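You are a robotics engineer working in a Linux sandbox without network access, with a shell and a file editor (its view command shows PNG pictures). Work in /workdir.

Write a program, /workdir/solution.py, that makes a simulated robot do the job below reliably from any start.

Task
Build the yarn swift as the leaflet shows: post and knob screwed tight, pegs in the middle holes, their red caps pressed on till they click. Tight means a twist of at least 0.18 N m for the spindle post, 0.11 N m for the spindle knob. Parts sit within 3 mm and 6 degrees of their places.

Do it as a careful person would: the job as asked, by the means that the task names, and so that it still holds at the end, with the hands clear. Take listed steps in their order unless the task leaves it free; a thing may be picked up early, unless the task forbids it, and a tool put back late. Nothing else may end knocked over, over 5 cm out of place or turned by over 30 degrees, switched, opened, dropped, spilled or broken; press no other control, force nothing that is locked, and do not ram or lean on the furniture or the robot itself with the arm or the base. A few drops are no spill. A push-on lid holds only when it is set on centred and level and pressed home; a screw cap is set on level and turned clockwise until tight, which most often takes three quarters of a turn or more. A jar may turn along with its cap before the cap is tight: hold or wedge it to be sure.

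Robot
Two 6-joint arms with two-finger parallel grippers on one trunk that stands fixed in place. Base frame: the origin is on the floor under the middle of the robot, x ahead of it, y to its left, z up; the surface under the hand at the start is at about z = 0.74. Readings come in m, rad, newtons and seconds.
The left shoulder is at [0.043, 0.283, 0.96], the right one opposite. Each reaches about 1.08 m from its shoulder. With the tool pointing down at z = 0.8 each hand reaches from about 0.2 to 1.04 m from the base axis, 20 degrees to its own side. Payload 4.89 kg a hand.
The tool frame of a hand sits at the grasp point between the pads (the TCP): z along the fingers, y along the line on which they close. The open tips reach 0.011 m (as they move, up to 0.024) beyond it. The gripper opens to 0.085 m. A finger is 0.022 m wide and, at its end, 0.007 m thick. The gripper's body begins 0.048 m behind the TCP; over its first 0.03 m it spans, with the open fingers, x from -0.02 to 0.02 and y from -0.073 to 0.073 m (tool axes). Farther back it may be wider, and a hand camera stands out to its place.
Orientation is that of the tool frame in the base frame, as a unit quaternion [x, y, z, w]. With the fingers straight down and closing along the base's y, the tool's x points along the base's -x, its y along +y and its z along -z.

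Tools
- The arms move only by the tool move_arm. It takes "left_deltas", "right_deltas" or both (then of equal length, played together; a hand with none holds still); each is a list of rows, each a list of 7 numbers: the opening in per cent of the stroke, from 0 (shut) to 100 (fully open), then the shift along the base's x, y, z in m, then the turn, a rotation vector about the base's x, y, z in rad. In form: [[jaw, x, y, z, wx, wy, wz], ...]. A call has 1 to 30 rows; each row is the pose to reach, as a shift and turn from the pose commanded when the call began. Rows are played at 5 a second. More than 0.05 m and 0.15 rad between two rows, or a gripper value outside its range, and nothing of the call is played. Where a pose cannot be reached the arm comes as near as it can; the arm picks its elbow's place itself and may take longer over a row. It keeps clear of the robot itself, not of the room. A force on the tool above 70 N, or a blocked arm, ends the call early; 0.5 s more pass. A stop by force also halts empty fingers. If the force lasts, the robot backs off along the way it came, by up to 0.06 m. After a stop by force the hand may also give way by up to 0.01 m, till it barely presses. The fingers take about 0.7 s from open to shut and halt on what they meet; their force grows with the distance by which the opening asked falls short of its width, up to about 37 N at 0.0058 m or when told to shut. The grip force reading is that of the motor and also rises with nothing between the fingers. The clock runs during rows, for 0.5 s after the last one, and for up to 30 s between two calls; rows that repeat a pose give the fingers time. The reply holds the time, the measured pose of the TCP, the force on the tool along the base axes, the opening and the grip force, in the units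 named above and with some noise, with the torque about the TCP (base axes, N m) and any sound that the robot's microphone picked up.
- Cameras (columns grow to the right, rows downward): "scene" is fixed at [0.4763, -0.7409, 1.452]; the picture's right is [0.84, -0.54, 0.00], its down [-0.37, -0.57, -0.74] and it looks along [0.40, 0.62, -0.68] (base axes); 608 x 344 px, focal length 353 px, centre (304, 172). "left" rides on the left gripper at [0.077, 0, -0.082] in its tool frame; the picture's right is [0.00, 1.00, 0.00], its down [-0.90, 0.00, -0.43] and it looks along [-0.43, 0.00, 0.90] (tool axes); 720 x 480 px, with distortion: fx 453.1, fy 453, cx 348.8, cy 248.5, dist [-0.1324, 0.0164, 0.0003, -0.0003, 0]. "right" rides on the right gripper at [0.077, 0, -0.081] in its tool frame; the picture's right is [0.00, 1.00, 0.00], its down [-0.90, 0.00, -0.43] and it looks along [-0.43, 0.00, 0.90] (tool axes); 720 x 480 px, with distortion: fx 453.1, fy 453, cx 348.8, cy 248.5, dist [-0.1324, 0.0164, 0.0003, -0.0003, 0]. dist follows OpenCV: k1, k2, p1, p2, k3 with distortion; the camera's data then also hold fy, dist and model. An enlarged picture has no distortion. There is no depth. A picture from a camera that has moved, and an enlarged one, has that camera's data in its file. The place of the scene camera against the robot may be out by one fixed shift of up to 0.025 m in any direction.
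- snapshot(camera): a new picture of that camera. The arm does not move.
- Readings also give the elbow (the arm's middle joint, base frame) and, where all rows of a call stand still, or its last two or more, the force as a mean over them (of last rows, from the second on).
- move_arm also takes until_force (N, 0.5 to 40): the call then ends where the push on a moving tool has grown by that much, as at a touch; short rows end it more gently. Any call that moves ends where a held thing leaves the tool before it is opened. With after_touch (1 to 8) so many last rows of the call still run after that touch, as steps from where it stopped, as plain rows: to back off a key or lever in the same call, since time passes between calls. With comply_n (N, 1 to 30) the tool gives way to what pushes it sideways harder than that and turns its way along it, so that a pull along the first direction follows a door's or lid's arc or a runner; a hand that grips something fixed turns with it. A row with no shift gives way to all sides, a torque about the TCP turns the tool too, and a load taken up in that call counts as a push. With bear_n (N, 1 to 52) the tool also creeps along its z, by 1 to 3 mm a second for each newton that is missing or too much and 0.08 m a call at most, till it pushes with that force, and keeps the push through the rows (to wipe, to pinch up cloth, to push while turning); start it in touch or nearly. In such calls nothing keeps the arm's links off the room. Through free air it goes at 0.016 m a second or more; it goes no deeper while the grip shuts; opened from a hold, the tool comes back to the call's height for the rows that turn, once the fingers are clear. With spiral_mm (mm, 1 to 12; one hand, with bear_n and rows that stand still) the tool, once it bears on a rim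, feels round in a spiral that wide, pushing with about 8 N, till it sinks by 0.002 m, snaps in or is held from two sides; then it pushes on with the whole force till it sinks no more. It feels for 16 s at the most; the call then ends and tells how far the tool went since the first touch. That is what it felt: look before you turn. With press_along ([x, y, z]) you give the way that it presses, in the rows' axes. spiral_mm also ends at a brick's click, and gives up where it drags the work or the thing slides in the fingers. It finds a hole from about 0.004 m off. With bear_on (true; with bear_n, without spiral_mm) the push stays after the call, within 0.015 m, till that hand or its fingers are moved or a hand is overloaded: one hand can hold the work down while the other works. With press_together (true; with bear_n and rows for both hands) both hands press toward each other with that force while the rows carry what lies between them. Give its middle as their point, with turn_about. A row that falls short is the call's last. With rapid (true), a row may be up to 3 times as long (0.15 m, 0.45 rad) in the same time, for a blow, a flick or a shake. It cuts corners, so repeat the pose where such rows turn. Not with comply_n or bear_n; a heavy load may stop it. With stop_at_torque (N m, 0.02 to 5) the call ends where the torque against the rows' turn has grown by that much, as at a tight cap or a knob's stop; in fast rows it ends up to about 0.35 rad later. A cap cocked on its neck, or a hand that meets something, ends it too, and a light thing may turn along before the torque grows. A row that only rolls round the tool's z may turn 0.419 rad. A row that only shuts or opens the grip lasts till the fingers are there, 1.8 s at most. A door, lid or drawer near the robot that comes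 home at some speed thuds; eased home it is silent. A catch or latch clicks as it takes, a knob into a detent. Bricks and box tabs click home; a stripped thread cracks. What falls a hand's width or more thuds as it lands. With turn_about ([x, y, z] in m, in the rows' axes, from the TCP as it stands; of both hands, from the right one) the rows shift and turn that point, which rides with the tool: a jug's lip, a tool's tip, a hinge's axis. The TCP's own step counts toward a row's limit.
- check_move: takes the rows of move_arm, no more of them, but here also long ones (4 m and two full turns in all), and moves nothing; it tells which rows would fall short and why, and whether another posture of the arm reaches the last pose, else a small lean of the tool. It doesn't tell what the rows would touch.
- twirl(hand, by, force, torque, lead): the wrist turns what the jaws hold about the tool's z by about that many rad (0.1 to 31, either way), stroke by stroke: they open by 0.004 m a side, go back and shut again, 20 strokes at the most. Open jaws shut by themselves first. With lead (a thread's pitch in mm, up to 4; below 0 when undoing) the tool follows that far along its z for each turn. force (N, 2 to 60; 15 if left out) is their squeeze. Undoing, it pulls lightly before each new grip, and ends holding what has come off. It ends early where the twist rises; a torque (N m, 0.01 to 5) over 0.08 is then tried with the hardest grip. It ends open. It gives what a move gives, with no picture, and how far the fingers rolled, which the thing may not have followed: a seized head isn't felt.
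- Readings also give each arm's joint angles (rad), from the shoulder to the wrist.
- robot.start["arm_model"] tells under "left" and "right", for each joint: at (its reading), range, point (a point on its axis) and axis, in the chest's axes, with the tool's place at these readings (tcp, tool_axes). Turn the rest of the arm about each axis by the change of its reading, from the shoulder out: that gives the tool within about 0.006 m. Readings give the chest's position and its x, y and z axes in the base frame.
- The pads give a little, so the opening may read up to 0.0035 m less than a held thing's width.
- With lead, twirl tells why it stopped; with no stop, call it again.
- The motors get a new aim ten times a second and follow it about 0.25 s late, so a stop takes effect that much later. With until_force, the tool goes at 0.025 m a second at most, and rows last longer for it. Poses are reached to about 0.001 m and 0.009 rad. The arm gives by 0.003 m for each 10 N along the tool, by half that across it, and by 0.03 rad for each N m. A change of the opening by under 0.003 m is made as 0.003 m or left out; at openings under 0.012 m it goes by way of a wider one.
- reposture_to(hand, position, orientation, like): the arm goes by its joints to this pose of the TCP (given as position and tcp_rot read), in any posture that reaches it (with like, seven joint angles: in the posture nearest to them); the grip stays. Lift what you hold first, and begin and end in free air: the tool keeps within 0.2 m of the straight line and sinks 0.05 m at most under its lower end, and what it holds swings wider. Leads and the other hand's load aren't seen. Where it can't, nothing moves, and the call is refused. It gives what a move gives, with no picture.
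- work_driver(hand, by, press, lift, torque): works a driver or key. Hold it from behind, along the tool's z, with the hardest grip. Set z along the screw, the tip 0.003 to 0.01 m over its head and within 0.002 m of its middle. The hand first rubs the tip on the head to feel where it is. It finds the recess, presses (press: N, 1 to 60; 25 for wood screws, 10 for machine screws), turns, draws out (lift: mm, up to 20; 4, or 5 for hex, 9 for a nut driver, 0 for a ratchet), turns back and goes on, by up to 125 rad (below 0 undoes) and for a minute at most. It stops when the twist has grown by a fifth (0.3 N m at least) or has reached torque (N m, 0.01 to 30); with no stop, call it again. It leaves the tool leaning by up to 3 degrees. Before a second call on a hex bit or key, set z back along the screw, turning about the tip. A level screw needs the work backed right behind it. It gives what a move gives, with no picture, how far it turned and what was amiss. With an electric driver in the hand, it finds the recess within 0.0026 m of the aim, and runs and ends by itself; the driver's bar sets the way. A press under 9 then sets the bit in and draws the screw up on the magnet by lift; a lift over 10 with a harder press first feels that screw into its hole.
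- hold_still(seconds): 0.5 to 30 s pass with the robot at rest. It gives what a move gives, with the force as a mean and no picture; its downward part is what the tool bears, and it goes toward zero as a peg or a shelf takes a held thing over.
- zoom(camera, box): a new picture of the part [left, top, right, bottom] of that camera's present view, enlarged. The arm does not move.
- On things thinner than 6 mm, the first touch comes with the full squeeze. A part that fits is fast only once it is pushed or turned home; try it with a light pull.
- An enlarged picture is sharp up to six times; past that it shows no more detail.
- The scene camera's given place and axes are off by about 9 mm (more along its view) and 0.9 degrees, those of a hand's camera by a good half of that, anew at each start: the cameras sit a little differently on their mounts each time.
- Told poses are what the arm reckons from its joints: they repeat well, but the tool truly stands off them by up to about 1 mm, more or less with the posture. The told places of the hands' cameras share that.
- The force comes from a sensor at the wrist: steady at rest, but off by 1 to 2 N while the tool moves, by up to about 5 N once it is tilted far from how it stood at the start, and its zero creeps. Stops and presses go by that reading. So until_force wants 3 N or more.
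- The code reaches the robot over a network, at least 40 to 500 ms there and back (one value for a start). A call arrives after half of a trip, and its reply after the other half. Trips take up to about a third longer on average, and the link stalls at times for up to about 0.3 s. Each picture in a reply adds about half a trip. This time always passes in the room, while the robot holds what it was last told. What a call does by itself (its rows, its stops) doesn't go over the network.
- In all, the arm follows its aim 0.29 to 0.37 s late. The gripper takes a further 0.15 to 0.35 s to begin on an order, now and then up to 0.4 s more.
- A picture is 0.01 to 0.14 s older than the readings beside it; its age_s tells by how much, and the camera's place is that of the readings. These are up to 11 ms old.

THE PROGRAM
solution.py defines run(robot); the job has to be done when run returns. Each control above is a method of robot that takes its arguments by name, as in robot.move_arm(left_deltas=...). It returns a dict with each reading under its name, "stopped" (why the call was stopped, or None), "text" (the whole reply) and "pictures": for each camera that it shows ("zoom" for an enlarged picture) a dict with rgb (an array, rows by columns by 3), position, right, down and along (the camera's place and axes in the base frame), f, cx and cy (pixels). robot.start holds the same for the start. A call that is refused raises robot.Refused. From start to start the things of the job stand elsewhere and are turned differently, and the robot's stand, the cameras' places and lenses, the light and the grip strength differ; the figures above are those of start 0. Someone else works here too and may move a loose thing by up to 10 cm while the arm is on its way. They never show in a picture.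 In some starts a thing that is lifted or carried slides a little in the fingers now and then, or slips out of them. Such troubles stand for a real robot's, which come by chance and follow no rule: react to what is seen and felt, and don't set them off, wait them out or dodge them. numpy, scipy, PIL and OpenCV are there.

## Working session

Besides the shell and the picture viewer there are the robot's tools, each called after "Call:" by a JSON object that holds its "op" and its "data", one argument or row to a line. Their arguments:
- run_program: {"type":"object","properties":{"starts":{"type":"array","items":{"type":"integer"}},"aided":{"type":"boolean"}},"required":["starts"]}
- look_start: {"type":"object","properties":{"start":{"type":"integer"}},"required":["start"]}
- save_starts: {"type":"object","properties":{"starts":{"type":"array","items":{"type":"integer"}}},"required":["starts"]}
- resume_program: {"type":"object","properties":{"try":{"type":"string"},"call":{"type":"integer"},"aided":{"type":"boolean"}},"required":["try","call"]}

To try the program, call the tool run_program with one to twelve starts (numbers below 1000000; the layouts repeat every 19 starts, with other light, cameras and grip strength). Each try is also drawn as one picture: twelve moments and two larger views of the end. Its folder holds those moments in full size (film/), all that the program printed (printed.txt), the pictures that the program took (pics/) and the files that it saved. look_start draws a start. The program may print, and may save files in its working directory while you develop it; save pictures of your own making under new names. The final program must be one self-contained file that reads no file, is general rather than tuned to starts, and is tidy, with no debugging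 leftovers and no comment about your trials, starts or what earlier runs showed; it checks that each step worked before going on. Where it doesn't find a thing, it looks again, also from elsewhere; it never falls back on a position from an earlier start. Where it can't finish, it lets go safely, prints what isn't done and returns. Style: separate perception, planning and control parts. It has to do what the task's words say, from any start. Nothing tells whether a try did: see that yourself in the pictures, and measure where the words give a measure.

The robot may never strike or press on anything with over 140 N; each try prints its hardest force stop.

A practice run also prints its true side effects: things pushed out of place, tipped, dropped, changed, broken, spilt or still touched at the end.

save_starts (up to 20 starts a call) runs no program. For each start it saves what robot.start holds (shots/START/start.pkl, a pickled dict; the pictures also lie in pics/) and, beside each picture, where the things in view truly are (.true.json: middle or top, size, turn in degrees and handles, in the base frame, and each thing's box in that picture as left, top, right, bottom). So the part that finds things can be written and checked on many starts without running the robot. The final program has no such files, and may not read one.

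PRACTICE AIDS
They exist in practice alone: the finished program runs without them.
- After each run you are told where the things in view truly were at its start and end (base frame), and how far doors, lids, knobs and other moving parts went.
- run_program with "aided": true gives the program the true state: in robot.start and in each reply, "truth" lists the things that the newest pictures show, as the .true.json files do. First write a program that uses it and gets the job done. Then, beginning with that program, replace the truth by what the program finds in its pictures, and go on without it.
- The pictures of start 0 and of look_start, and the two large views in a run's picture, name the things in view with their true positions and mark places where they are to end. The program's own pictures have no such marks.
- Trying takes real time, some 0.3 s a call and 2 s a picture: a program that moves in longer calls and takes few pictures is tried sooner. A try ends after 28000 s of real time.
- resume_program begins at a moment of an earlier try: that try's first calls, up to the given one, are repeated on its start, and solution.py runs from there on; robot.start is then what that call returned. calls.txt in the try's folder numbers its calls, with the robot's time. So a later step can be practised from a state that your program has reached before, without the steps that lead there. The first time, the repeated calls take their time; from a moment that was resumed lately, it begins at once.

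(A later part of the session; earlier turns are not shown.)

View /tmp/a.png

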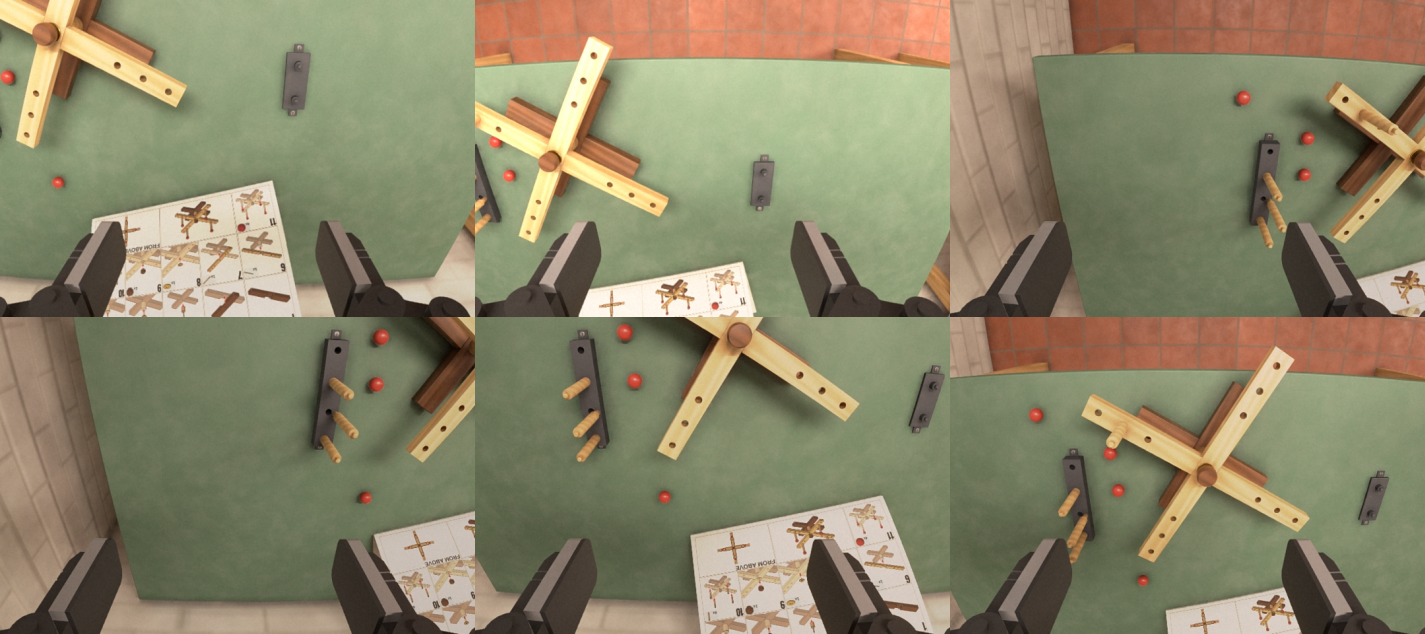

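```bash
cd /workdir && sed -n 344,428p runs/059_start14/log.txt | cut -c1-150; sed -n 345,399p src/b_perception.py; cat dev/refind.py
```

```text
601 TROUBLE the peg left the right hand
601 STATE 1274
622 swift False [-0.13  0.1   0.  ] 0.003 0.677 871
622 swift True [ 0.05 -0.34  0.  ] 0.002 0.821 2172
622   check peg [-0.24 -0.19  0.  ] 0.603 214
622   check peg [0.16 0.04 0.  ] 0.838 376
622   check peg [0.02 0.07 0.  ] 0.862 348
622   check cap [ 0.06 -0.16  0.  ] 0.969 128
622   check cap [-0.06 -0.13  0.  ] 0.892 185
622   check cap [-0.16  0.03  0.  ] 0.959 146
622   check cap [-0.2  -0.05  0.  ] 1.0 62
622  small peg 0.602
622   other pose peg 0.0 124 0.471 104 [ 0.8  -0.02  0.75] [-1.  0.  0.]
622   other pose peg 0.471 104 0.468 141 [ 0.8  -0.03  0.75] [-0.97  0.    0.23]
622  found? peg [ 0.8  -0.02  0.75] [-1.  0.  0.] 0.471 104
622  small peg 0.357
622   other pose peg 0.0 167 0.0 165 [ 0.74 -0.14  0.75] [-1.  0.  0.]
622   other pose peg 0.0 167 0.0 209 [ 0.69 -0.2   0.77] [-0.96  0.   -0.28]
622  found? peg [ 0.69 -0.2   0.75] [-1.  0.  0.] 0.0 167
622  small peg 0.355
622   other pose peg 0.0 99 0.0 91 [ 0.81 -0.13  0.75] [-1.  0.  0.]
622   other pose peg 0.0 99 0.369 293 [ 0.79 -0.09  0.75] [-0.91  0.    0.42]
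622  found? peg [ 0.79 -0.09  0.75] [-0.91  0.    0.42] 0.369 293
622  small peg 0.536
622   other pose peg 0.0 122 0.0 70 [ 0.8  -0.02  0.75] [-1. -0.  0.]
622   other pose peg 0.0 122 0.46 124 [ 0.8  -0.03  0.75] [-0.87  0.01  0.5 ]
622  found? peg [ 0.8  -0.03  0.75] [-0.87  0.01  0.5 ] 0.46 124
622  small peg 0.366
622   other pose peg 0.177 451 0.217 460 [ 1.1  -0.04  0.75] [-1. -0.  0.]
622   other pose peg 0.217 460 0.25 428 [ 1.1  -0.06  0.75] [-0.99  0.01 -0.14]
622  found? peg [ 1.1  -0.04  0.75] [-1. -0.  0.] 0.217 460
622  small peg 0.36
622   other pose peg 0.0 194 0.0 118 [ 0.82 -0.13  0.75] [-1.  0.  0.]
622   other pose peg 0.0 194 0.0 200 [ 0.82 -0.12  0.75] [-0.99 -0.    0.15]
622  found? peg [ 0.83 -0.12  0.75] [-1.  0.  0.] 0.0 194
622  small peg 0.604
622   other pose peg 0.174 443 0.386 391 [ 0.87 -0.31  0.76] [0. 0. 1.]
622   other pose peg 0.386 391 0.0 269 [ 0.83 -0.32  0.75] [-0.98 -0.    0.22]
622  found? peg [ 0.87 -0.31  0.76] [0. 0. 1.] 0.386 391
622  small peg 0.579
622   other pose peg 0.0 252 0.141 191 [ 1.13 -0.16  0.76] [0. 0. 1.]
622   other pose peg 0.141 191 0.0 226 [ 1.16 -0.17  0.75] [-0.91 -0.    0.42]
622  found? peg [ 1.13 -0.16  0.76] [0. 0. 1.] 0.141 191
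622  small peg 0.574
622   other pose peg 0.0 63 0.0 62 [ 0.89 -0.32  0.75] [-1.  0.  0.]
622   other pose peg 0.0 63 0.0 56 [ 0.88 -0.33  0.74] [-1.    0.    0.08]
622  found? peg [ 0.82 -0.32  0.75] [-1.  0.  0.] 0.0 63
622  small peg 0.602
622   other pose peg 0.0 124 0.471 104 [ 0.8  -0.02  0.75] [-1.  0.  0.]
622   other pose peg 0.471 104 0.468 141 [ 0.8  -0.03  0.75] [-0.97  0.    0.23]
622  found? peg [ 0.8  -0.02  0.75] [-1.  0.  0.] 0.471 104
622  small peg 0.357
622   other pose peg 0.0 167 0.0 165 [ 0.74 -0.14  0.75] [-1.  0.  0.]
622   other pose peg 0.0 167 0.0 209 [ 0.69 -0.2   0.77] [-0.96  0.   -0.28]
622  found? peg [ 0.69 -0.2   0.75] [-1.  0.  0.] 0.0 167
622  small peg 0.355
622   other pose peg 0.0 99 0.0 91 [ 0.81 -0.13  0.75] [-1.  0.  0.]
622   other pose peg 0.0 99 0.369 293 [ 0.79 -0.09  0.75] [-0.91  0.    0.42]
622  found? peg [ 0.79 -0.09  0.75] [-0.91  0.    0.42] 0.369 293
622  small peg 0.536
622   other pose peg 0.0 122 0.0 70 [ 0.8  -0.02  0.75] [-1. -0.  0.]
622   other pose peg 0.0 122 0.46 124 [ 0.8  -0.03  0.75] [-0.87  0.01  0.5 ]
622  found? peg [ 0.8  -0.03  0.75] [-0.87  0.01  0.5 ] 0.46 124
622  small peg 0.366
622   other pose peg 0.177 451 0.217 460 [ 1.1  -0.04  0.75] [-1. -0.  0.]
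622   other pose peg 0.217 460 0.25 428 [ 1.1  -0.06  0.75] [-0.99  0.01 -0.14]
622  found? peg [ 1.1  -0.04  0.75] [-1. -0.  0.] 0.217 460
622  small peg 0.36
622   other pose peg 0.0 194 0.0 118 [ 0.82 -0.13  0.75] [-1.  0.  0.]
622   other pose peg 0.0 194 0.0 200 [ 0.82 -0.12  0.75] [-0.99 -0.    0.15]
622  found? peg [ 0.83 -0.12  0.75] [-1.  0.  0.] 0.0 194
622  small peg 0.604
622   other pose peg 0.174 443 0.386 391 [ 0.87 -0.31  0.76] [0. 0. 1.]
622   other pose peg 0.386 391 0.0 269 [ 0.83 -0.32  0.75] [-0.98 -0.    0.22]
622  found? peg [ 0.87 -0.31  0.76] [0. 0. 1.] 0.386 391
622  small peg 0.579
622   other pose peg 0.0 252 0.141 191 [ 1.13 -0.16  0.76] [0. 0. 1.]
622   other pose peg 0.141 191 0.0 226 [ 1.16 -0.17  0.75] [-0.91 -0.    0.42]
622  found? peg [ 1.13 -0.16  0.76] [0. 0. 1.] 0.141 191
622  small peg 0.574
622   other pose peg 0.0 63 0.0 62 [ 0.89 -0.32  0.75] [-1.  0.  0.]
622   other pose peg 0.0 63 0.0 56 [ 0.88 -0.33  0.74] [-1.    0.    0.08]
622  found? peg [ 0.82 -0.32  0.75] [-1.  0.  0.] 0.0 63
622 survey lost ['peg']
644 swift False [-0.2  -0.02  0.  ] 0.0 0.659 1516
def find_washers(views):
    """Rough poses of the two washers on their holder."""
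    top = TopView(views)
    frames = []
    for _ in range(2):
        score, x, y, _ = top.best_place([BRASS], 0.028, None)
        if score > 0.2:
            frames.append(upright(x, y, TABLE_Z + HOLDER_SEAT))
            top.erase([cylinder(0.03, 0, 0.01).placed(frames[-1])], 0)
    return frames


def notch_evidence(views, kind, frame, obstacles):
    """How strongly edges run across the top of a bar where an open notch would have them."""
    _, width, height, notch = BARS[kind]
    marks = Shape([], [(np.array([x, -width / 3, height]), np.array([x, width / 3, height]))
                       for x in (-notch / 2, notch / 2)])
    strengths = [0.0]
    for view in views:
        points, pixels, normals = visible_edges(view, [(marks, np.eye(4))], frame, obstacles)
        if len(points) >= 4:
            across = pixels[:, None] + normals[:, None] * np.arange(-2, 2.1, 0.5)[:, None]
            strengths.append(view.edge_strength(across, normals).max(1).mean())
    return max(strengths)


def resting_poses(kind, x, y, yaw, ground=TABLE_Z):
    """The ways in which a part can rest on level ground, the usual one first; yaw is where a long one points."""
    if kind in BARS:
        rolls = (0, np.pi / 2, -np.pi / 2, np.pi) + (2.62, -2.62) * (kind == "lower base")
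        attitudes = [(yaw, 0, roll) for roll in rolls]
    elif kind == "peg":
        attitudes = [(yaw + off + turned, np.pi / 2) for off in (0, -0.08, 0.08) for turned in (0, np.pi)] + [(0, 0)]
    else:
        pitches = {"washer": (), "cap": (np.pi / 4, np.pi / 2, 1.94, 2.48)}.get(kind, (np.pi / 2,))
        attitudes = [(0, 0), (0, np.pi)] if kind in ("knob", "cap") else [(0, 0)]
        attitudes += [(angle, pitch) for pitch in pitches for angle in np.arange(36) * np.pi / 18]
    return [shifted(resting(kind, x, y, *angles), UP * (ground - TABLE_Z)) for angles in attitudes]


def ledges(x, y, reach, obstacles):
    """The heights over the table of the low things within reach of a place."""
    tops = [(solid, solid.frame[2, 3] + solid.extent()[2]) for solid in obstacles]
    return {round(top - TABLE_Z, 3) for solid, top in tops
            if top < TABLE_Z + 0.025 and solid.distance(np.array([x, y, top])) < reach}


# How far from upright a small part may lean against something, and how far from its middle it may touch that.
LEANING = {"peg": (np.pi / 2 + np.array([0.16, 0.23, 0.32, 0.45, -0.16, -0.23, -0.32, -0.45]), 0.06),
           "post": ((0.7, 0.95, 1.33, 1.44, 2.1), 0.07), "knob": ((0.3, 0.6, 1.2, 1.9, 2.6), 0.025),
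           "spacer": ((0.25, 0.7, 1.0, 1.3), 0.025), "washer": ((0.25, 0.9, 1.2), 0.02), "cap": ((), 0.0)}


def propped_poses(kind, x, y, yaw, obstacles):
    """The ways in which a part can lean or lie on other things at a place."""
# replay every survey that followed a lost part: refind.py RUN...   (prints what the present sources find, and what the run had)
exec(open('/workdir/dev/sim.py').read().split("def job(spec)")[0])
def cases(run):
    L=[l.split() for l in open(f'/workdir/runs/{run}/log.txt')]; S=states(run); out=[]
    for a,b in zip(S,S[1:]):
        if any(len(w)>2 and w[1]=='survey' and a<int(w[0])<=b for w in L) and any(len(w)>2 and w[1]=='TROUBLE' and int(w[0])==a and ('left the' in ' '.join(w) or 'fell' in w or 'not where' in ' '.join(w)) for w in L): out.append((run,a,b))
    return out
def job(c):
    global note
    run,a,b=c; note=lambda *a:None; t=time.time()
    w=state(run,a); old=state(run,b).scene; sc=w.scene
    if sc.in_state('held'): return
    vs=[v for v in views(run,a+1,b,w) if v.lens.any()]; lost=sc.in_state('lost')
    update_scene(sc,vs[:8])
    if sc.in_state('lost') and len(vs)>8: update_scene(sc,vs)
    d=lambda p:p.state if p.state!='loose' else f'{to_world(p.frame,body_middle(p.kind)).round(3)} up{p.frame[2,2]:.2f}'
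    txt=[]
    for p,q in zip(sc.parts,old.parts):
        same=p.state==q.state and (p.state!='loose' or (np.linalg.norm((p.frame-q.frame)[:3,3])<.003 and abs(p.frame[2,2]-q.frame[2,2])<.1))
        if not same: txt.append(f'DIFF {p.kind}: now {d(p)} was {d(q)}')
        elif p in lost: txt.append(f'same {p.kind} {p.state}')
    if any('DIFF' in x for x in txt): txt.append('=> '+' | '.join(play(w.planner)[1]))
    print(run,a,b,len(vs),f'{time.time()-t:.0f}s',*txt,flush=True)
if __name__=='__main__':
    from multiprocessing import Pool
    np.set_printoptions(precision=3)
    with Pool(2) as Q: Q.map(job,sum(map(cases,sys.argv[1:]),[]),1)
```

```bash
cd /workdir && sed -n 255,427p src/a_model.py
```

```text
class Seat:
    """Where a part belongs in the swift."""
    kind: str
    place: np.ndarray       # in the frame of the base, or of the arms for what turns with them
    entry: float            # how far above that place the part first meets the swift
    turns: bool = False
    part: Part = None
    fast: bool = False      # its part is in and, where that is asked, screwed tight or clicked home
    presses: int = 0


HOLE_PLACES = [PEG_HOLES[1] * heading(i * np.pi / 2) for i in range(4)]


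def leaflet_steps():
    """The steps of the leaflet in their order; a step is a list of seats for one kind of part."""
    def on_axis(kind, z, entry, yaw=0.0, turns=False):
        return [Seat(kind, upright(0, 0, z * MM, yaw), entry * MM, turns)]

    def on_arms(kind, z, entry):
        return [Seat(kind, pose(hole + UP * z * MM), entry * MM, True) for hole in HOLE_PLACES]

    return [on_axis("lower base", 0, 0), on_axis("upper base", 0, 22, np.pi / 2), on_axis("post", 22, 10),
            on_axis("washer", 62, 45), on_axis("spacer", 65, 42),
            on_axis("lower arm", 75, 32, 0, True), on_axis("upper arm", 75, 23, np.pi / 2, True),
            on_axis("washer", 93, 14), on_axis("knob", 97.5, 9.5), on_arms("peg", 93, 16), on_arms("cap", 168, 8)]


def rack_seats(rack):
    return [rack @ pose(((i - 1.5) * RACK_PITCH, 0, RACK_SIZE[2])) for i in range(4)]


def body_middle(kind):
    """The middle of a bar, or of the thickest piece of a turned part, in the part's own frame."""
    if kind in BARS:
        return UP * BARS[kind][2] / 2
    return max(SHAPES[kind].solids, key=lambda solid: solid.half[0]).frame[:3, 3]


def long_axis(kind, frame):
    return frame[:3, 0 if kind in BARS else 2]


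def resting(kind, x, y, yaw=0.0, pitch=0.0, roll=0.0):
    """The pose of a part that touches the table in some attitude, with the middle of its body over x, y."""
    rotation = Rotation.from_euler("xyz", (roll, pitch, yaw)).as_matrix()
    frame = pose((x, y, 0) - rotation @ body_middle(kind), rotation)
    return shifted(frame, UP * (TABLE_Z - SHAPES[kind].bottom(frame)))


class Scene:
    """What is known of the table and of the swift so far."""

    def __init__(self):
        self.steps = leaflet_steps()
        self.seats = [seat for step in self.steps for seat in step]
        self.parts = [Part(kind) for kind in [seat.kind for seat in self.seats] + ["rack", "holder"]]
        self.leaflet, self.table_edge, self.holder_seats = None, 0.5, []
        self.site = None                    # where the swift is to stand
        self.base = self.rotor = None       # the frames of its foot and of its arms

    def all_of(self, kind):
        return [part for part in self.parts if part.kind == kind]

    def one(self, kind):
        return self.all_of(kind)[0]

    def in_state(self, state):
        return [part for part in self.parts if part.state == state]

    def solids(self, without=()):
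        solids = [] if self.leaflet is None else [self.leaflet]
        for part in self.parts:
            if part.state not in ("lost", "held") and part not in without:
                solids += part.solids()
        return solids

    def stores(self, kind):
        """The free places for a kind of part in the peg rack or on the washer holder."""
        rack = self.one("rack").frame
        frames = {"washer": self.holder_seats, "peg": [] if rack is None else rack_seats(rack)}.get(kind, [])
        return [frame for frame in frames
                if all(flat_distance(part.frame, frame) > 0.01 for part in self.in_state("loose"))]

    def open_seats(self):
        """The unfinished seats of the first step that is not done."""
        steps = ([seat for seat in step if not seat.fast] for step in self.steps)
        return next((seats for seats in steps if seats), [])

    def built(self, turns):
        return [seat for seat in self.seats if seat.part is not None and seat.turns == turns]

    def place_of(self, seat):
        return (self.rotor if seat.turns else self.base) @ seat.place

    def move_swift(self, base, rotor):
        self.base, self.rotor = base, rotor
        for seat in self.built(False) + self.built(True):
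            seat.part.frame = self.place_of(seat)

    def shift_swift(self, offset):
        self.move_swift(shifted(self.base, offset), shifted(self.rotor, offset))

    def fill(self, seat, part):
        seat.part, seat.fast = part, seat.kind not in ("post", "knob", "cap")
        part.settle(self.place_of(seat), "built")

    def vacate(self, seat):
        seat.part.state, seat.part, seat.fast = "lost", None, False


JAW_STROKE = 0.085
CAMERA_PLACE = (0.077, 0.0, -0.082)
FINGER_HALF_WIDTH = 0.011


def finger_reach(opening):
    """How far the finger tips stand out beyond the tool point."""
    return float(np.interp(opening, [0, 0.015, 0.029, 0.047, 0.066, 0.085],
                           [0.0242, 0.0243, 0.0237, 0.0215, 0.0175, 0.011]))


def finger_solids(opening):
    """The fingers and their linkage in the tool frame."""
    tip, inner = finger_reach(opening), opening / 2
    knuckle = np.interp(opening, [0.0, 0.047, 0.085], [0.064, 0.068, 0.075])
    solids = []
    for side in (-1, 1):
        solids += [box((-0.011, side * inner, tip - 0.038), (0.011, side * (inner + 0.008), tip)),
                   box((-0.011, side * inner, tip - 0.038), (0.011, side * (inner + 0.015), tip - 0.006)),
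                   box((-0.018, side * inner, tip - 0.070), (0.018, side * (inner + 0.032), tip - 0.040)),
                   box((-0.015, side * 0.02, -0.092), (0.015, side * knuckle, -0.052))]
    return solids


HAND_BODY = [box((-0.018, -0.035, -0.10), (0.018, 0.035, -0.048)),      # palm
             cylinder(0.039, -0.18, -0.098),
             box((0.063, -0.016, -0.116), (0.099, 0.016, -0.082)),      # camera
             box((0.035, -0.008, -0.126), (0.070, 0.008, -0.104)),      # its bracket
             box((-0.057, -0.019, -0.121), (-0.030, 0.019, -0.082))]    # plug housing


@functools.lru_cache(maxsize=None)
def hand_spheres(opening):
    return np.vstack([solid.spheres() for solid in finger_solids(opening) + HAND_BODY])


@functools.lru_cache(maxsize=None)
def part_spheres(kind):
    return np.vstack([solid.spheres() for solid in SHAPES[kind].solids])


def moved_spheres(spheres, frame):
    return np.column_stack([to_world(frame, spheres[:, :3]), spheres[:, 3]])


def placed_spheres(kind, frame):
    return moved_spheres(part_spheres(kind), frame)


def solids_near(solids, low, high, margin):
    """Those solids that may come within a margin of the box between two corners."""
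    for solid in solids:
        extent = solid.extent() + margin
        if ((solid.frame[:3, 3] + extent > low) & (solid.frame[:3, 3] - extent < high)).all():
            yield solid


def clearance(spheres, solids, enough=0.03):
    """The least gap between spheres and solids, counted up to 'enough'."""
    low, high = (spheres[:, :3] - spheres[:, 3:]).min(0), (spheres[:, :3] + spheres[:, 3:]).max(0)
    return min([enough] + [(solid.distance(spheres[:, :3]) - spheres[:, 3]).min()
                           for solid in solids_near(solids, low, high, enough)])
```

```bash
cd /workdir && cat exp/drops.py exp/force.py exp/nat.py exp/go.py; grep -n "ARM_WIDTH\|ARM_HEIGHT\|RACK_SIZE" src/a_model.py | head; sed -n 225,252p src/a_model.py; cat dev/ed.py; sed -n 520,952p src/c_planning.py
```

```text
IDS={(0.4992, 0.2551, 1.0432): 3, (0.6921, 0.3006, 1.0252): 8, (0.5437, 0.2438, 1.0471): 5, (0.5903, 0.2462, 1.0219): 17, (0.5943, 0.2752, 0.9908): 9, (0.5412, 0.1468, 0.9932): 2, (0.5416, 0.2444, 1.0048): 11, (0.5859, 0.2091, 1.0055): 13, (0.5386, 0.1538, 1.0029): 6, (0.5295, 0.1835, 0.9833): 14, (0.6062, 0.3241, 1.0221): 7, (0.5489, 0.2252, 0.9833): 0, (0.7186, 0.2938, 0.984): 10, (0.5495, 0.3877, 1.0318): 18, (0.578, 0.1692, 1.0576): 15, (0.5934, 0.2955, 1.0583): 12, (0.5848, 0.3085, 0.9825): 16, (0.59, 0.262, 1.0895): 4, (0.5793, 0.2382, 1.0303): 1}
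# practice only: open the fingers during a carry.  PLAN[start] = [(kind, n-th carry, share of the way or 'lean')]
_follow=Hand.follow; _count={}
def follow(self,stops):
    if self.load is not None:
        k=self.load.kind; _count[k]=_count.get(k,0)+1
        for kind,n,how in PLAN.get(IDS.get(tuple(self.link.robot.start['left_position'])),[]):
            if kind==k and n==_count[k]:
                note('INJECT',kind,how); keep=self.opening
                if how=='lean':
                    p=self.pads; a=self.load.frame[:3,0]
                    for s in (1,-1):
                        t=pose(p+UP*.02,turn(a,s*1.1))@shifted(self.aim,-p)
                        if self.arm.posture(t,.1) is not None: break
                    self.slide(t); self.opening=.085; self.play([self.aim]*4); self.opening=keep
                    self.slide(shifted(self.aim,UP*.05))
                elif isinstance(how,tuple):
                    W=Hand.shop; c=W.scene; r,a,z=how; d=heading(yaw_of(c.base)+a) if r>0 else 0
                    spots=[c.base[:3,3]+r*heading(yaw_of(c.rotor)+np.pi/4+i*np.pi/2+a) for i in range(4)] if r>0 else [c.one('rack').frame[:3,3]+(a,-r,0)]
                    p=min(spots,key=lambda p:np.linalg.norm(p-self.load.frame[:3,3])); p[2]=z
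                    _count[k]+=100; W.travel(self,shifted(self.aim,p-self.load.frame[:3,3])); _count[k]-=100
                    self.opening=keep+.018; self.play([self.aim]*4); self.slide(shifted(self.aim,UP*.06)); self.set_jaws(keep)
                else:
                    way=stops[:1]+[q for a,b in zip(stops,stops[1:]) for q in self.arm.sweep(a,b,.02,.08)]; i=int(len(way)*how)
                    if i>18: self.play([self.arm.tool(q) for q in way[:i-18]])
                    tools=[self.arm.tool(q) for q in way[max(i-18,0):i+6]]; rows=self.rows(tools)
                    for r in rows[self.side+'_deltas'][-6:]: r[0]=min(100,r[0]+20)
                    self.arrive(self.link.call('move_arm',**rows),tools)
                    self.set_jaws(keep)
                self.play([self.aim]*4)
    return _follow(self,stops)
Hand.follow=follow
# practice only: forced tows, shoves and nudges.  FORCE[start] = [(action, kind of the open seat, seats of that kind still open, part kind)]
_init=Workshop.__init__
def init(self,robot): _init(self,robot); Hand.shop=self
Workshop.__init__=init
_next=Planner.next_move; _done=set(); _shove=[]
def next_move(self):
    c=self.scene; seats=[s for s in c.open_seats() if s.part is None]
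    for job in FORCE.get(IDS.get(tuple(Hand.shop.link.robot.start['left_position'])),[]):
        act,kind,n,what=job
        if job in _done or not seats or seats[0].kind!=kind or len(seats)>n: continue
        if act=='nudge':
            ps=[p for p in c.all_of(what) if p.state=='loose' and (what!='peg' or not stands(p))]
            if not ps: continue
            _done.add(job); m=self.nudge(ps[0])
        elif act=='home': _done.add(job); m=self.way_home()
        else:
            _done.add(job); m=next((self.tow(o) for o in self.offsets_aside((.06,)) if not self.in_the_way(o) and self.tow(o)),None)
            if m and act=='shove': _shove.append(1)
        note('FORCE',job,m is not None and (m.goal-m.part.frame)[:2,3])
        if m: return m
    return _next(self)
Planner.next_move=next_move
_drag=Builder.drag
def drag(self,hand,move):
    if not _shove: return _drag(self,hand,move)
    _shove.clear(); c=self.scene; keep=c.base,c.rotor; self.survey=lambda:None
    _drag(self,hand,move); del self.survey; self.park(hand); note('SHOVED to',c.base[:2,3]*1000); c.move_swift(*keep)
Builder.drag=drag
_co=Builder.carry_out
def carry_out(self,move):
    if Spy.t>2600: raise RuntimeError('time cap')
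    return _co(self,move)
Builder.carry_out=carry_out
MOST_TROUBLES=10
def run(robot):
    try:
        w=begin(robot)
        try: w.build(); note('BUILT'); print('BUILT')
        except Trouble as e: note('GAVE UP',e)
        w.stand_clear()
    except Exception: note('CRASH',traceback.format_exc()); print(traceback.format_exc()[-600:])
206:ARM_SIZE = ARM_LENGTH, ARM_WIDTH, ARM_HEIGHT, _ = 0.400, 0.032, 0.018, 0.0328
209:RACK_SIZE, RACK_PITCH = (0.180, 0.034, 0.020), 0.050
214:ARM_HOLES = [(side * x, z, 5 * MM) for side in (-1, 1) for x in PEG_HOLES for z in (0, ARM_HEIGHT)]
219:    "lower arm": bar_shape(ARM_SIZE, True, ARM_HOLES + [(0, z, 4.4 * MM) for z in (0, ARM_HEIGHT / 2)]),
220:    "upper arm": bar_shape(ARM_SIZE, False, ARM_HOLES + [(0, z, 4.4 * MM) for z in (ARM_HEIGHT / 2, ARM_HEIGHT)]),
230:    "rack": fixture_shape(*RACK_SIZE),
284:    return [rack @ pose(((i - 1.5) * RACK_PITCH, 0, RACK_SIZE[2])) for i in range(4)]
    "knob": turned_shape([[(9, 0), (9, 8)], [(14.3, 8), (15, 10), (15, 20.3), (13, 24)]], [(9, 0, 8), (15, 8, 24)]),
    "peg": turned_shape([[(3.3, -15.8), (4.7, -14.4), (4.7, 0)], [(7.5, 0.2), (7.5, 74.8)],
                         [(3.5, 75), (3.5, 81.9), (2.4, 83)]], [(4.7, -16, 0), (7.5, 0, 75), (3.5, 75, 83)]),
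    "cap": turned_shape([[(8, 0), (10.3, 2.3), (11.75, 6.4), (11.75, 11.8), (9.9, 16.5), (5.9, 19.6), (0.1, 20.5)]],
                        [(12, 0, 21)], [(3.6, 0)]),
    "rack": fixture_shape(*RACK_SIZE),
    "holder": fixture_shape(*HOLDER_SIZE),
}


@dataclass(eq=False)
class Part:
    """One thing on the table; its state is 'loose', 'held', 'built', 'fixed' or 'lost'."""
    kind: str
    frame: np.ndarray = None
    state: str = "lost"
    origin: np.ndarray = None       # where a hand last took it from

    def solids(self):
        return [solid.placed(self.frame) for solid in SHAPES[self.kind].solids]

    def ground(self):
        """The height of what it rests on."""
        return max(TABLE_Z, SHAPES[self.kind].bottom(self.frame))

    def settle(self, frame, state="loose"):
        self.frame, self.state = frame, "lost" if frame is None else state

def edit(p,pairs):
    p='/workdir/'+p; s=open(p).read()
    for a,b in pairs:
        if isinstance(a,tuple):
            assert s.count(a[0])==1,(p,a[0],s.count(a[0]))
            i=s.index(a[0]); j=s.index(a[1],i+1) if a[1] else len(s); s=s[:i]+b+s[j:]
        else:
            assert s.count(a)==1,(p,a,s.count(a)); s=s.replace(a,b)
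    open(p,'w').write(s)
            break
    return best


# --------------------------------------------------------------------------------------
# Choosing the next move
# --------------------------------------------------------------------------------------

WALLS = [box((0.2, -1.0, 0.5), (1.6, -0.82, 2.0)), box((1.38, -1.0, 0.5), (1.6, 1.0, 2.0))]


def stretch(arm, point, reach=0.86):
    """How far a point lies beyond the arm's easy reach with the fingers down."""
    return max(0.0, np.linalg.norm(point[:2] - arm.shoulder[:2]) - reach)


def seat_spheres(seats, site):
    return np.vstack([placed_spheres(seat.kind, site @ seat.place) for seat in seats])


@dataclass
class Planner:
    """Decides from the scene what to move next, with which arm and to where."""

    scene: Scene
    arms: list
    failed: list = field(default_factory=list)      # the tool's poses in grasps that have led to trouble
    spared: list = field(default_factory=list)      # solids in which nothing may be put down

    def room(self, without=(), more=()):
        return Room(self.scene.solids(without) + WALLS + list(more), self.scene.table_edge, self.failed)

    def seat_for(self, part):
        return next(seat for seat in self.scene.seats if seat.kind == part.kind and seat.part is None)

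    def built_before(self, seat, rotor):
        """The solids of all that has yet to be built before a seat has its turn, for a pose of the swift's arms."""
        earlier = self.scene.seats[:self.scene.seats.index(seat)]
        return [solid for other in earlier if other.part is None
                for solid in Part(other.kind, (rotor if other.turns else self.scene.base) @ other.place).solids()]

    def supposing(self, offset=np.zeros(3), angle=0.0):
        """A planner for a copy of the scene in which the swift is shifted and its arms are turned."""
        scene = copy.deepcopy(self.scene)
        scene.move_swift(shifted(scene.base, offset), shifted(scene.rotor @ upright(0, 0, 0, angle), offset))
        return replace(self, scene=scene)

    def site_cost(self, site, overhang=-0.01):
        """How hard it is to reach a swift at a pose; its foot may pass the table's edge by an overhang."""
        if seat_spheres(self.scene.seats[:2], site)[:, 0].min() < self.scene.table_edge - overhang:
            return np.inf
        peg_arm = min(self.arms, key=lambda arm: np.linalg.norm(arm.shoulder - self.scene.one("rack").frame[:3, 3]))
        holes = sorted(to_world(site, HOLE_PLACES), key=lambda hole: -hole[1])
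        return 12 * (sum(stretch(arm, site[:3, 3]) for arm in self.arms) + max(stretch(peg_arm, hole) for hole in holes)
                     + max(stretch(arm, hole, 0.84) for arm, hole in zip(np.repeat(self.arms, 2), holes)))

    def choose_site(self):
        """The pose of the swift: in easy reach, clear of what is fixed, with few parts in the way."""
        scene = self.scene
        bars = [seat for seat in scene.seats if seat.kind in BARS]
        movable = [part for part in scene.in_state("loose") if part.kind not in ("washer", "peg")]
        fixed = scene.solids(movable)
        best = (np.inf, None)
        for x, y, yaw in itertools.product(np.arange(0.11, 0.2, 0.015) + scene.table_edge, np.arange(-0.12, 0.11, 0.02),
                                           np.radians([30, 45, 60, 120, 135, 150])):
            site = upright(x, y, yaw=yaw)
            cost = self.site_cost(site)
            if cost < best[0]:
                cost += 40 * (0.07 - clearance(seat_spheres(bars, site), fixed, 0.07))
                cost += 0.25 * sum(clearance(seat_spheres(bars[:2], site), part.solids()) < 0.025
                                   for part in movable if part.kind != "lower base")
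                best = min(best, (cost, site), key=lambda option: option[0])
        if best[1] is None:
            raise Trouble("there is no room for the swift")
        return best[1]

    def to_seat(self, part, seat, options=None, room=None):
        """The best way to put a part into a seat, or None; options are the ways to take it."""
        room = room or self.room([part])
        options = options or picks(self.arms, room, part, grasps_to_seat(part))
        place = shifted(self.scene.place_of(seat), UP * (8 * MM if part.kind == "washer" else 0))
        goals = [(twin, flat_distance(part.frame, place)) for twin in twins(part.kind, place)]
        return plan_move(options, room, part, goals, seat.entry + 0.02, seat)

    def handy_at(self, part, frame):
        """Tell whether a part could go from this pose into its seat when its turn comes."""
        seat, there = self.seat_for(part), Part(part.kind, frame)
        room = self.room([part], self.built_before(seat, self.scene.rotor))
        if stands(there):
            options = itertools.islice(picks(self.arms, room, there, grasps_to_seat(there)), 40)
            return any(self.to_seat(there, seat, [option], room) for option in options)
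        options = itertools.islice(picks(self.arms, room, there, from_above(toppled_grasps(there))), 10)
        places = self.scene.stores("peg") if part.kind == "peg" else [upright(*frame[:2, 3])]
        goals = [(twin, 0.0) for place in places for twin in twins(part.kind, place)]
        return any(plan_move([option], room, there, goals, HOVER) for option in options)

    def keep_off(self, part):
        """What a part that is put by has to keep away from: the other things and the swift's ground."""
        bar = box((-ARM_LENGTH / 2, -BASE_WIDTH / 2, 0), (ARM_LENGTH / 2, BASE_WIDTH / 2, 0.1))
        ground = [bar.placed(site @ upright(0, 0, 0, yaw))
                  for site in (self.scene.base, self.scene.site) for yaw in (0, np.pi / 2)]
        return self.scene.solids([part]) + ground + self.spared

    def free_spots(self, part, poses_at, options):
        """Poses to put a part by in, with their costs, the best first; poses_at gives those for an x and y."""
        solids, edge, arms = self.keep_off(part), self.scene.table_edge, {arm for _, arm, _ in options}
        spots = []
        for x, y in itertools.product(np.arange(edge + 0.04, 0.96, 0.03), np.arange(-0.66, 0.7, 0.03)):
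            reach = min(stretch(arm, np.array([x, y])) for arm in arms)
            for frame in poses_at(x, y) if reach < 0.02 else []:
                spheres = placed_spheres(part.kind, frame)
                margin = spheres[:, 0].min() - edge
                gap = clearance(spheres, solids, 0.06) if margin > 0.015 else 0
                if gap > 0.02:
                    distance = np.linalg.norm((x, y) - part.frame[:2, 3])
                    spots.append((frame, 2 * distance + 30 * reach + 25 * (0.06 - gap) + 8 * max(0, 0.07 - margin)))
        return sorted(spots, key=lambda spot: spot[1])

    def to_spot(self, part, options, spots):
        """The best way to lift a part to one of some spots from which it can be taken further, or None."""
        handy = (spot for spot in spots[:150] if self.handy_at(part, spot[0]))
        while some := list(itertools.islice(handy, 6)):
            goals = [(twin, cost) for frame, cost in some for twin in twins(part.kind, frame)]
            if move := plan_move(options, self.room([part]), part, goals, HOVER):
                return move
        return None

    def put_by(self, part, options=None):
        """The best way to lift a part to a handier place, or None; one that cannot be stood up is laid on its side."""
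        def standing(x, y):
            return [upright(x, y, yaw=yaw) for yaw in (np.arange(6) * np.pi / 6 if part.kind in BARS else [0.0])]

        def on_its_side(x, y):
            return [resting(part.kind, x, y, yaw, np.pi / 2) for yaw in np.arange(8) * np.pi / 4]

        def ways(grasps):
            return options or list(itertools.islice(picks(self.arms, self.room([part]), part, grasps), 60))

        move, grasps = None, grasps_to_table(part)
        if righting := ways(from_above(grasps)):
            holes = [(hole, 0.0) for hole in self.scene.stores("peg")]
            spots = holes if part.kind == "peg" else self.free_spots(part, standing, righting)
            move = self.to_spot(part, righting, spots)
        if move is None and not stands(part) and part.kind not in BARS and (turning := ways(grasps)):
< truncated lines 262-298 >
...              continue
            way = line_between(part.frame, shifted(part.frame, (length + 0.012) * heading(direction)), 0.015)
            options = itertools.islice(picks(self.arms, room, part, pushes(part, direction), lifted=False), 8)
            moves = (Move(part, arm, grasp, way[-1], cost, drag=way) for cost, arm, grasp in options
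                     if free_way(arm, room, grasp, way))
            if (move := next(moves, None)) and self.would_free(part, push=offset):
                return move
        return None

    def ways_to_take_over(self, part, giver, grasp):
        """Poses in which one hand can hold a bar up for the other, each with the other's arm and grasp."""
        taker = next(arm for arm in self.arms if arm is not giver)
        held_up = [pose((x, 0, 1.1), turn(UP, yaw) @ turn((0, 1, 0), pitch)) for x in (0.55, 0.65)
                   for yaw in np.arange(12) * np.pi / 6 for pitch in (1.2, -1.2, np.pi / 2, -np.pi / 2, 1.95, -1.95)]
        seconds = [second for second in upright_grasps(part.kind, (0.6, -0.6), BAR_OFFSETS)[::-1]
                   if second.opening > second.width + 0.012]
        options = [(posture_cost(giver, frame @ grasp.tool), frame) for frame in held_up]
        options = [(cost + posture_cost(taker, frame @ second.tool) + second.cost, frame, second)
                   for cost, frame in options if cost < 1.2 for second in seconds]
        room = self.room([part])
        for cost, frame, second in sorted(options, key=lambda option: option[0]):
            if cost == np.inf:
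                return
            giving, taking = ([tool, drawn_back(tool)] for tool in (frame @ grasp.tool, frame @ second.tool))
            bar = placed_spheres(part.kind, frame)
            if clearance(bar, room.solids) < 0.02 or path_cost(giver, room, giving, grasp.opening) > 0:
                continue
            body = [solid for tool in giving for solid in arm_as_solids(giver, giver.posture(tool), grasp.opening)]
            links = link_solids(giver, giver.posture(giving[0])) + link_solids(taker, taker.posture(taking[0]))
            if path_cost(taker, self.room([part], body), taking, second.opening) == 0 and clearance(bar, links) > 0.015:
                yield frame, taker, second

    def hand_over(self, part):
        """The way to turn an overturned bar up by passing it from hand to hand, or None."""
        tried = []
        for cost, arm, grasp in itertools.islice(picks(self.arms, self.room([part]), part, toppled_grasps(part)), 30):
            for frame, taker, second in itertools.islice(self.ways_to_take_over(part, arm, grasp), 2):
                if (taker, second) not in tried and (partner := self.put_by(part, [(0.0, taker, second)])):
                    return Move(part, arm, grasp, frame, cost, partner=partner)
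                tried.append((taker, second))
        return None

    def shift(self, part):
        if part.kind not in BARS:
            return self.put_by(part)
        if part.frame[2, 2] < 0.7:
            return self.hand_over(part)
        return self.put_by(part) or (self.drag(part) if stands(part) else None)

    def arms_at(self, rotor):
        """The solids of all that turns on the spindle, for a pose of the swift's arms."""
        return [solid for seat in self.scene.built(True) for solid in Part(seat.kind, rotor @ seat.place).solids()]

    def spin(self, angle):
        """A way to nudge the swift's arms round with open fingers astride one of them, or None."""
        seats = self.scene.built(True)
        parts = [seat.part for seat in seats]
        rotors = turns_of(self.scene.rotor, 0, angle)
        around = self.scene.solids(self.scene.in_state("built"))
        if any(clearance(seat_spheres(seats, rotor), around) < 5 * MM for rotor in rotors[1:]):
            return None
        after = self.room(parts, self.arms_at(rotors[-1]))
        for radius, seat in itertools.product((0.185, 0.075), seats[:2]):
            grasps = upright_grasps(seat.kind, TILTS, (radius, -radius))
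            for cost, arm, grasp in picks(self.arms, self.room([seat.part]), seat.part, grasps, lifted=False):
                beyond = angle + np.sign(angle) * (grasp.opening - grasp.width) / 2 / (radius + FINGER_HALF_WIDTH)
                way = [rotor @ seat.place for rotor in turns_of(self.scene.rotor, 0, beyond) + rotors[-1:]]
                tools = drag_tools(grasp, way)
                if (path_cost(arm, self.room(parts), tools, grasp.opening)
                        + descent_cost(arm, after, tools[-1], grasp.opening, HOVER) < np.inf):
                    return Move(seat.part, arm, grasp, way[-1], cost, seat, way)
        return None

    def align_arms(self, allowed):
        """The move that turns the swift's arms back over its foot, or None."""
        askew = wrap(yaw_of(self.scene.rotor) - yaw_of(self.scene.base), np.pi)
        return self.spin(np.clip(-askew, -0.8, 0.8)) if abs(askew) > allowed else None

    def swift_spheres(self):
        return np.vstack([placed_spheres(part.kind, part.frame) for part in self.scene.in_state("built")])

    def in_the_way(self, offset):
        """The things that the swift would meet on a shift over the table."""
        spheres = self.swift_spheres()
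        return [part for part in self.scene.in_state("loose") + self.scene.in_state("fixed")
                if runs_into(spheres, offset, part.solids(), 8 * MM)]

    def tow(self, offset):
        """The next move for shifting the whole swift, or None: of a thing in its way, or of the swift itself.

        It is pulled by the uppermost part that is fast on its axis.
        """
        built, met = self.scene.in_state("built"), self.in_the_way(offset)
        if (any(part.state == "fixed" for part in met)
                or runs_into(self.swift_spheres(), offset, self.room(self.scene.parts).solids, 0.02)):
            return None
        if met:
            spared = [solid.placed(pose(offset)) for part in built for solid in part.solids()]
            moves = [replace(self, spared=spared).shift(part) for part in met]
            return moves[0] if all(moves) else None
        seat = [seat for seat in self.scene.built(False) if seat.fast and seat.kind not in ("washer", "spacer")][-1]
        way = line_between(seat.part.frame, shifted(seat.part.frame, offset), 0.015)
        grasps = grasps_to_tow(seat.part)
        options = picks(self.arms, self.room([seat.part]), seat.part, grasps, lifted=False, in_sight=0)
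        for cost, arm, grasp in itertools.islice(options, 20):
            if free_way(arm, self.room(built), grasp, way):
                return Move(seat.part, arm, grasp, way[-1], cost, seat, way)
        return None

    def offsets_aside(self, lengths):
        """Shifts of the swift; those that are short, meet nothing and keep it in reach come first."""
        offsets = [length * heading(i * np.pi / 8) for length in lengths for i in range(16) if self.scene.built(False)]
        costs = [self.site_cost(shifted(self.scene.base, offset), 0.03) + 10 * np.linalg.norm(offset)
                 + len(self.in_the_way(offset)) for offset in offsets]
        return [offsets[i] for i in np.argsort(costs) if costs[i] < np.inf]

    def way_home(self):
        """A move toward getting a swift that stands aside back to its site, or None."""
        offset = (self.scene.site - self.scene.base)[:3, 3]
        if np.linalg.norm(offset) < 0.03 or not self.scene.built(False):
            return None
        home = self.supposing(offset)
        for part, same in zip(self.scene.parts, home.scene.parts):
            if part.state == "loose" and home.covered(same) and not self.covered(part):
                return self.shift(part)
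        return self.tow(offset)

    def covered(self, part, rotor=None):
        """Tell whether the swift would keep the hands from a part when its turn comes, with its arms at a pose."""
        rotor = self.scene.rotor if rotor is None else rotor
        coming = self.built_before(self.seat_for(part), rotor)
        room = self.room([part] + [seat.part for seat in self.scene.built(True)], coming + self.arms_at(rotor))
        return not any(picks(self.arms, room, part, grasps_to_table(part)))

    def would_free(self, part, push=np.zeros(3), **change):
        """Tell whether a part could be taken after a push, a shift of the swift or a turn of its arms."""
        then = self.supposing(**change)
        same = then.scene.parts[self.scene.parts.index(part)]
        same.frame = shifted(same.frame, push)
        return bool(then.to_seat(same, then.seat_for(same)) or then.shift(same))

    def ways_to_free(self, part):
        """Moves that make a part handier, the simplest first; None stands for one that cannot be made."""
        yield self.shift(part)
        angles = (0.0, 0.4, -0.75, -0.4, 0.75) if self.scene.built(True) else ()
        for angle in sorted(angles, key=abs)[1:]:
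            if self.would_free(part, angle=angle):
                yield self.spin(angle)
        spheres = placed_spheres(part.kind, part.frame)
        gaps = [(clearance(spheres, other.solids(), 0.1), other) for other in self.scene.in_state("loose")
                if other is not part and other.kind != "washer" and not (other.kind == "peg" and stands(other))]
        near = [pair for pair in sorted(gaps, key=lambda pair: pair[0]) if pair[0] < 0.1]
        for gap, other in near:
            yield replace(self, spared=[solid.grown(gap) for solid in part.solids()]).shift(other)
        if self.scene.built(False) and clearance(self.swift_spheres(), part.solids(), 0.1) < 0.1:
            for offset in self.offsets_aside((0.045, 0.07, 0.10)):
                if part not in self.in_the_way(offset) and any(self.would_free(part, offset=offset, angle=angle)
                                                               for angle in angles[::2] or [0.0]):
                    yield self.tow(offset)
        yield self.nudge(part)
        yield from (self.nudge(other) for gap, other in near if gap < 0.02)

    def free_up(self, part):
        if move := next(filter(None, self.ways_to_free(part)), None):
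            return move
        raise Trouble(f"there is no way to take the {part.kind}")

    def uncover(self, kind):
        """The move that pulls the swift aside from whatever leans on it or lies under it."""
        at_home = flat_distance(self.scene.base, self.scene.site) < 0.03
        for offset in self.offsets_aside((0.07, 0.10)) if at_home else ():
            if move := self.tow(offset):
                return move
        raise Trouble(f"a {kind} is missing")

    def clear_ground(self, seat):
        """A move that has to come before a seat is filled, or None.

        The foot needs its ground, the arms must not cover what is still needed, and they have to
        stand over the foot so that it bears the push on the caps.
        """
        scene = self.scene
        loose = [part for part in scene.in_state("loose") if part.kind != seat.kind or part.kind not in BARS]
        if seat in scene.seats[:2]:
            foot = seat_spheres([other for other in scene.seats[:2] if other.part is None], scene.base)
            for part in loose:
                if clearance(foot, part.solids()) < 0.02:
                    return self.free_up(part)
        askew = wrap(yaw_of(scene.rotor) - yaw_of(scene.base), np.pi)
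        if seat.kind == "lower arm" or abs(askew) > 0.2:
            for part in loose:
                if part.kind not in BARS and self.covered(part, scene.base) and (move := self.shift(part)):
                    return move
        if seat.kind not in ("peg", "cap"):
            return None
        return self.align_arms(0.2 if any(other.kind == "peg" for other in scene.built(True)) else 0.045)

    def ways_to(self, seat, arms, obstacles=()):
        """Moves that bring a hand to the part that sits in a seat, the easiest first."""
        room = self.room([seat.part], obstacles)
        for cost, arm, grasp in picks(arms, room, seat.part, grasps_to_seat(seat.part), lifted=False):
            yield Move(seat.part, arm, grasp, seat.part.frame, cost, seat)

    def pressing(self, seat):
        """The move that presses a cap and the opposite one with both hands, which keeps the arms level; or None."""
        opposite = max(self.scene.steps[-1], key=lambda other: flat_distance(other.place, seat.place))
        left, right = sorted((seat, opposite), key=lambda one: -one.part.frame[1, 3])
        for move in itertools.islice(self.ways_to(left, self.arms[:1]), 20):
            tool = move.grasp.at(left.part.frame)
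            taken = [solid.grown(0.025) for stop in (tool, hover_over(move.arm, tool, HOVER))
                     for solid in arm_as_solids(move.arm, move.arm.posture(stop), move.grasp.opening)]
            if partner := next(self.ways_to(right, self.arms[1:], taken), None):
                return replace(move, partner=partner)
        return None

    def fastening(self, seat):
        """The move that screws down or presses home what already sits in a seat."""
        move = (self.pressing(seat) or self.way_home()) if seat.kind == "cap" else None
        if move := move or next(self.ways_to(seat, self.arms), None) or self.way_home():
            return move
        raise Trouble(f"there is no way to get at the {seat.kind}")

    def next_move(self):
        """The move that takes the job on, or None when it is done."""
        unfinished = self.scene.open_seats()
        if not unfinished:
            return self.align_arms(0.075)
        seats = [seat for seat in unfinished if seat.part is None]
        if not seats:
            return self.fastening(min(unfinished, key=lambda seat: seat.presses))
        parts = [part for part in self.scene.all_of(seats[0].kind) if part.state == "loose"]
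        if not parts:
            return self.uncover(seats[0].kind)
        return (self.clear_ground(seats[0]) or cheapest(self.to_seat(part, seat) for part in parts for seat in seats)
                or self.way_home() or self.free_up(parts[0]))


def free_way(arm, room, grasp, way):
    """Tell whether a hand can take a part along a way over the table and leave it at the end."""
    tools = drag_tools(grasp, way)
    return (path_cost(arm, room, tools, grasp.width)
            + descent_cost(arm, room, tools[-1], min(grasp.opening, grasp.width + RELEASE_PLAY), HOVER) < np.inf)


def turns_of(frame, start, end):
    """A frame turned about its own z from one angle to another, in small steps."""
    return [frame @ upright(0, 0, 0, yaw) for yaw in np.linspace(start, end, int(abs(end - start) / 0.04) + 2)]


def drag_tools(grasp, way):
    """The tool's poses that take a bar along a way over the table; a lean is given up bit by bit."""
    tip, shares = change_between(np.eye(4), grasp.tip), np.linspace(1, 0, len(way))
    return [frame @ changed(np.eye(4), tip * share) @ grasp.tool for frame, share in zip(way, shares)]
```

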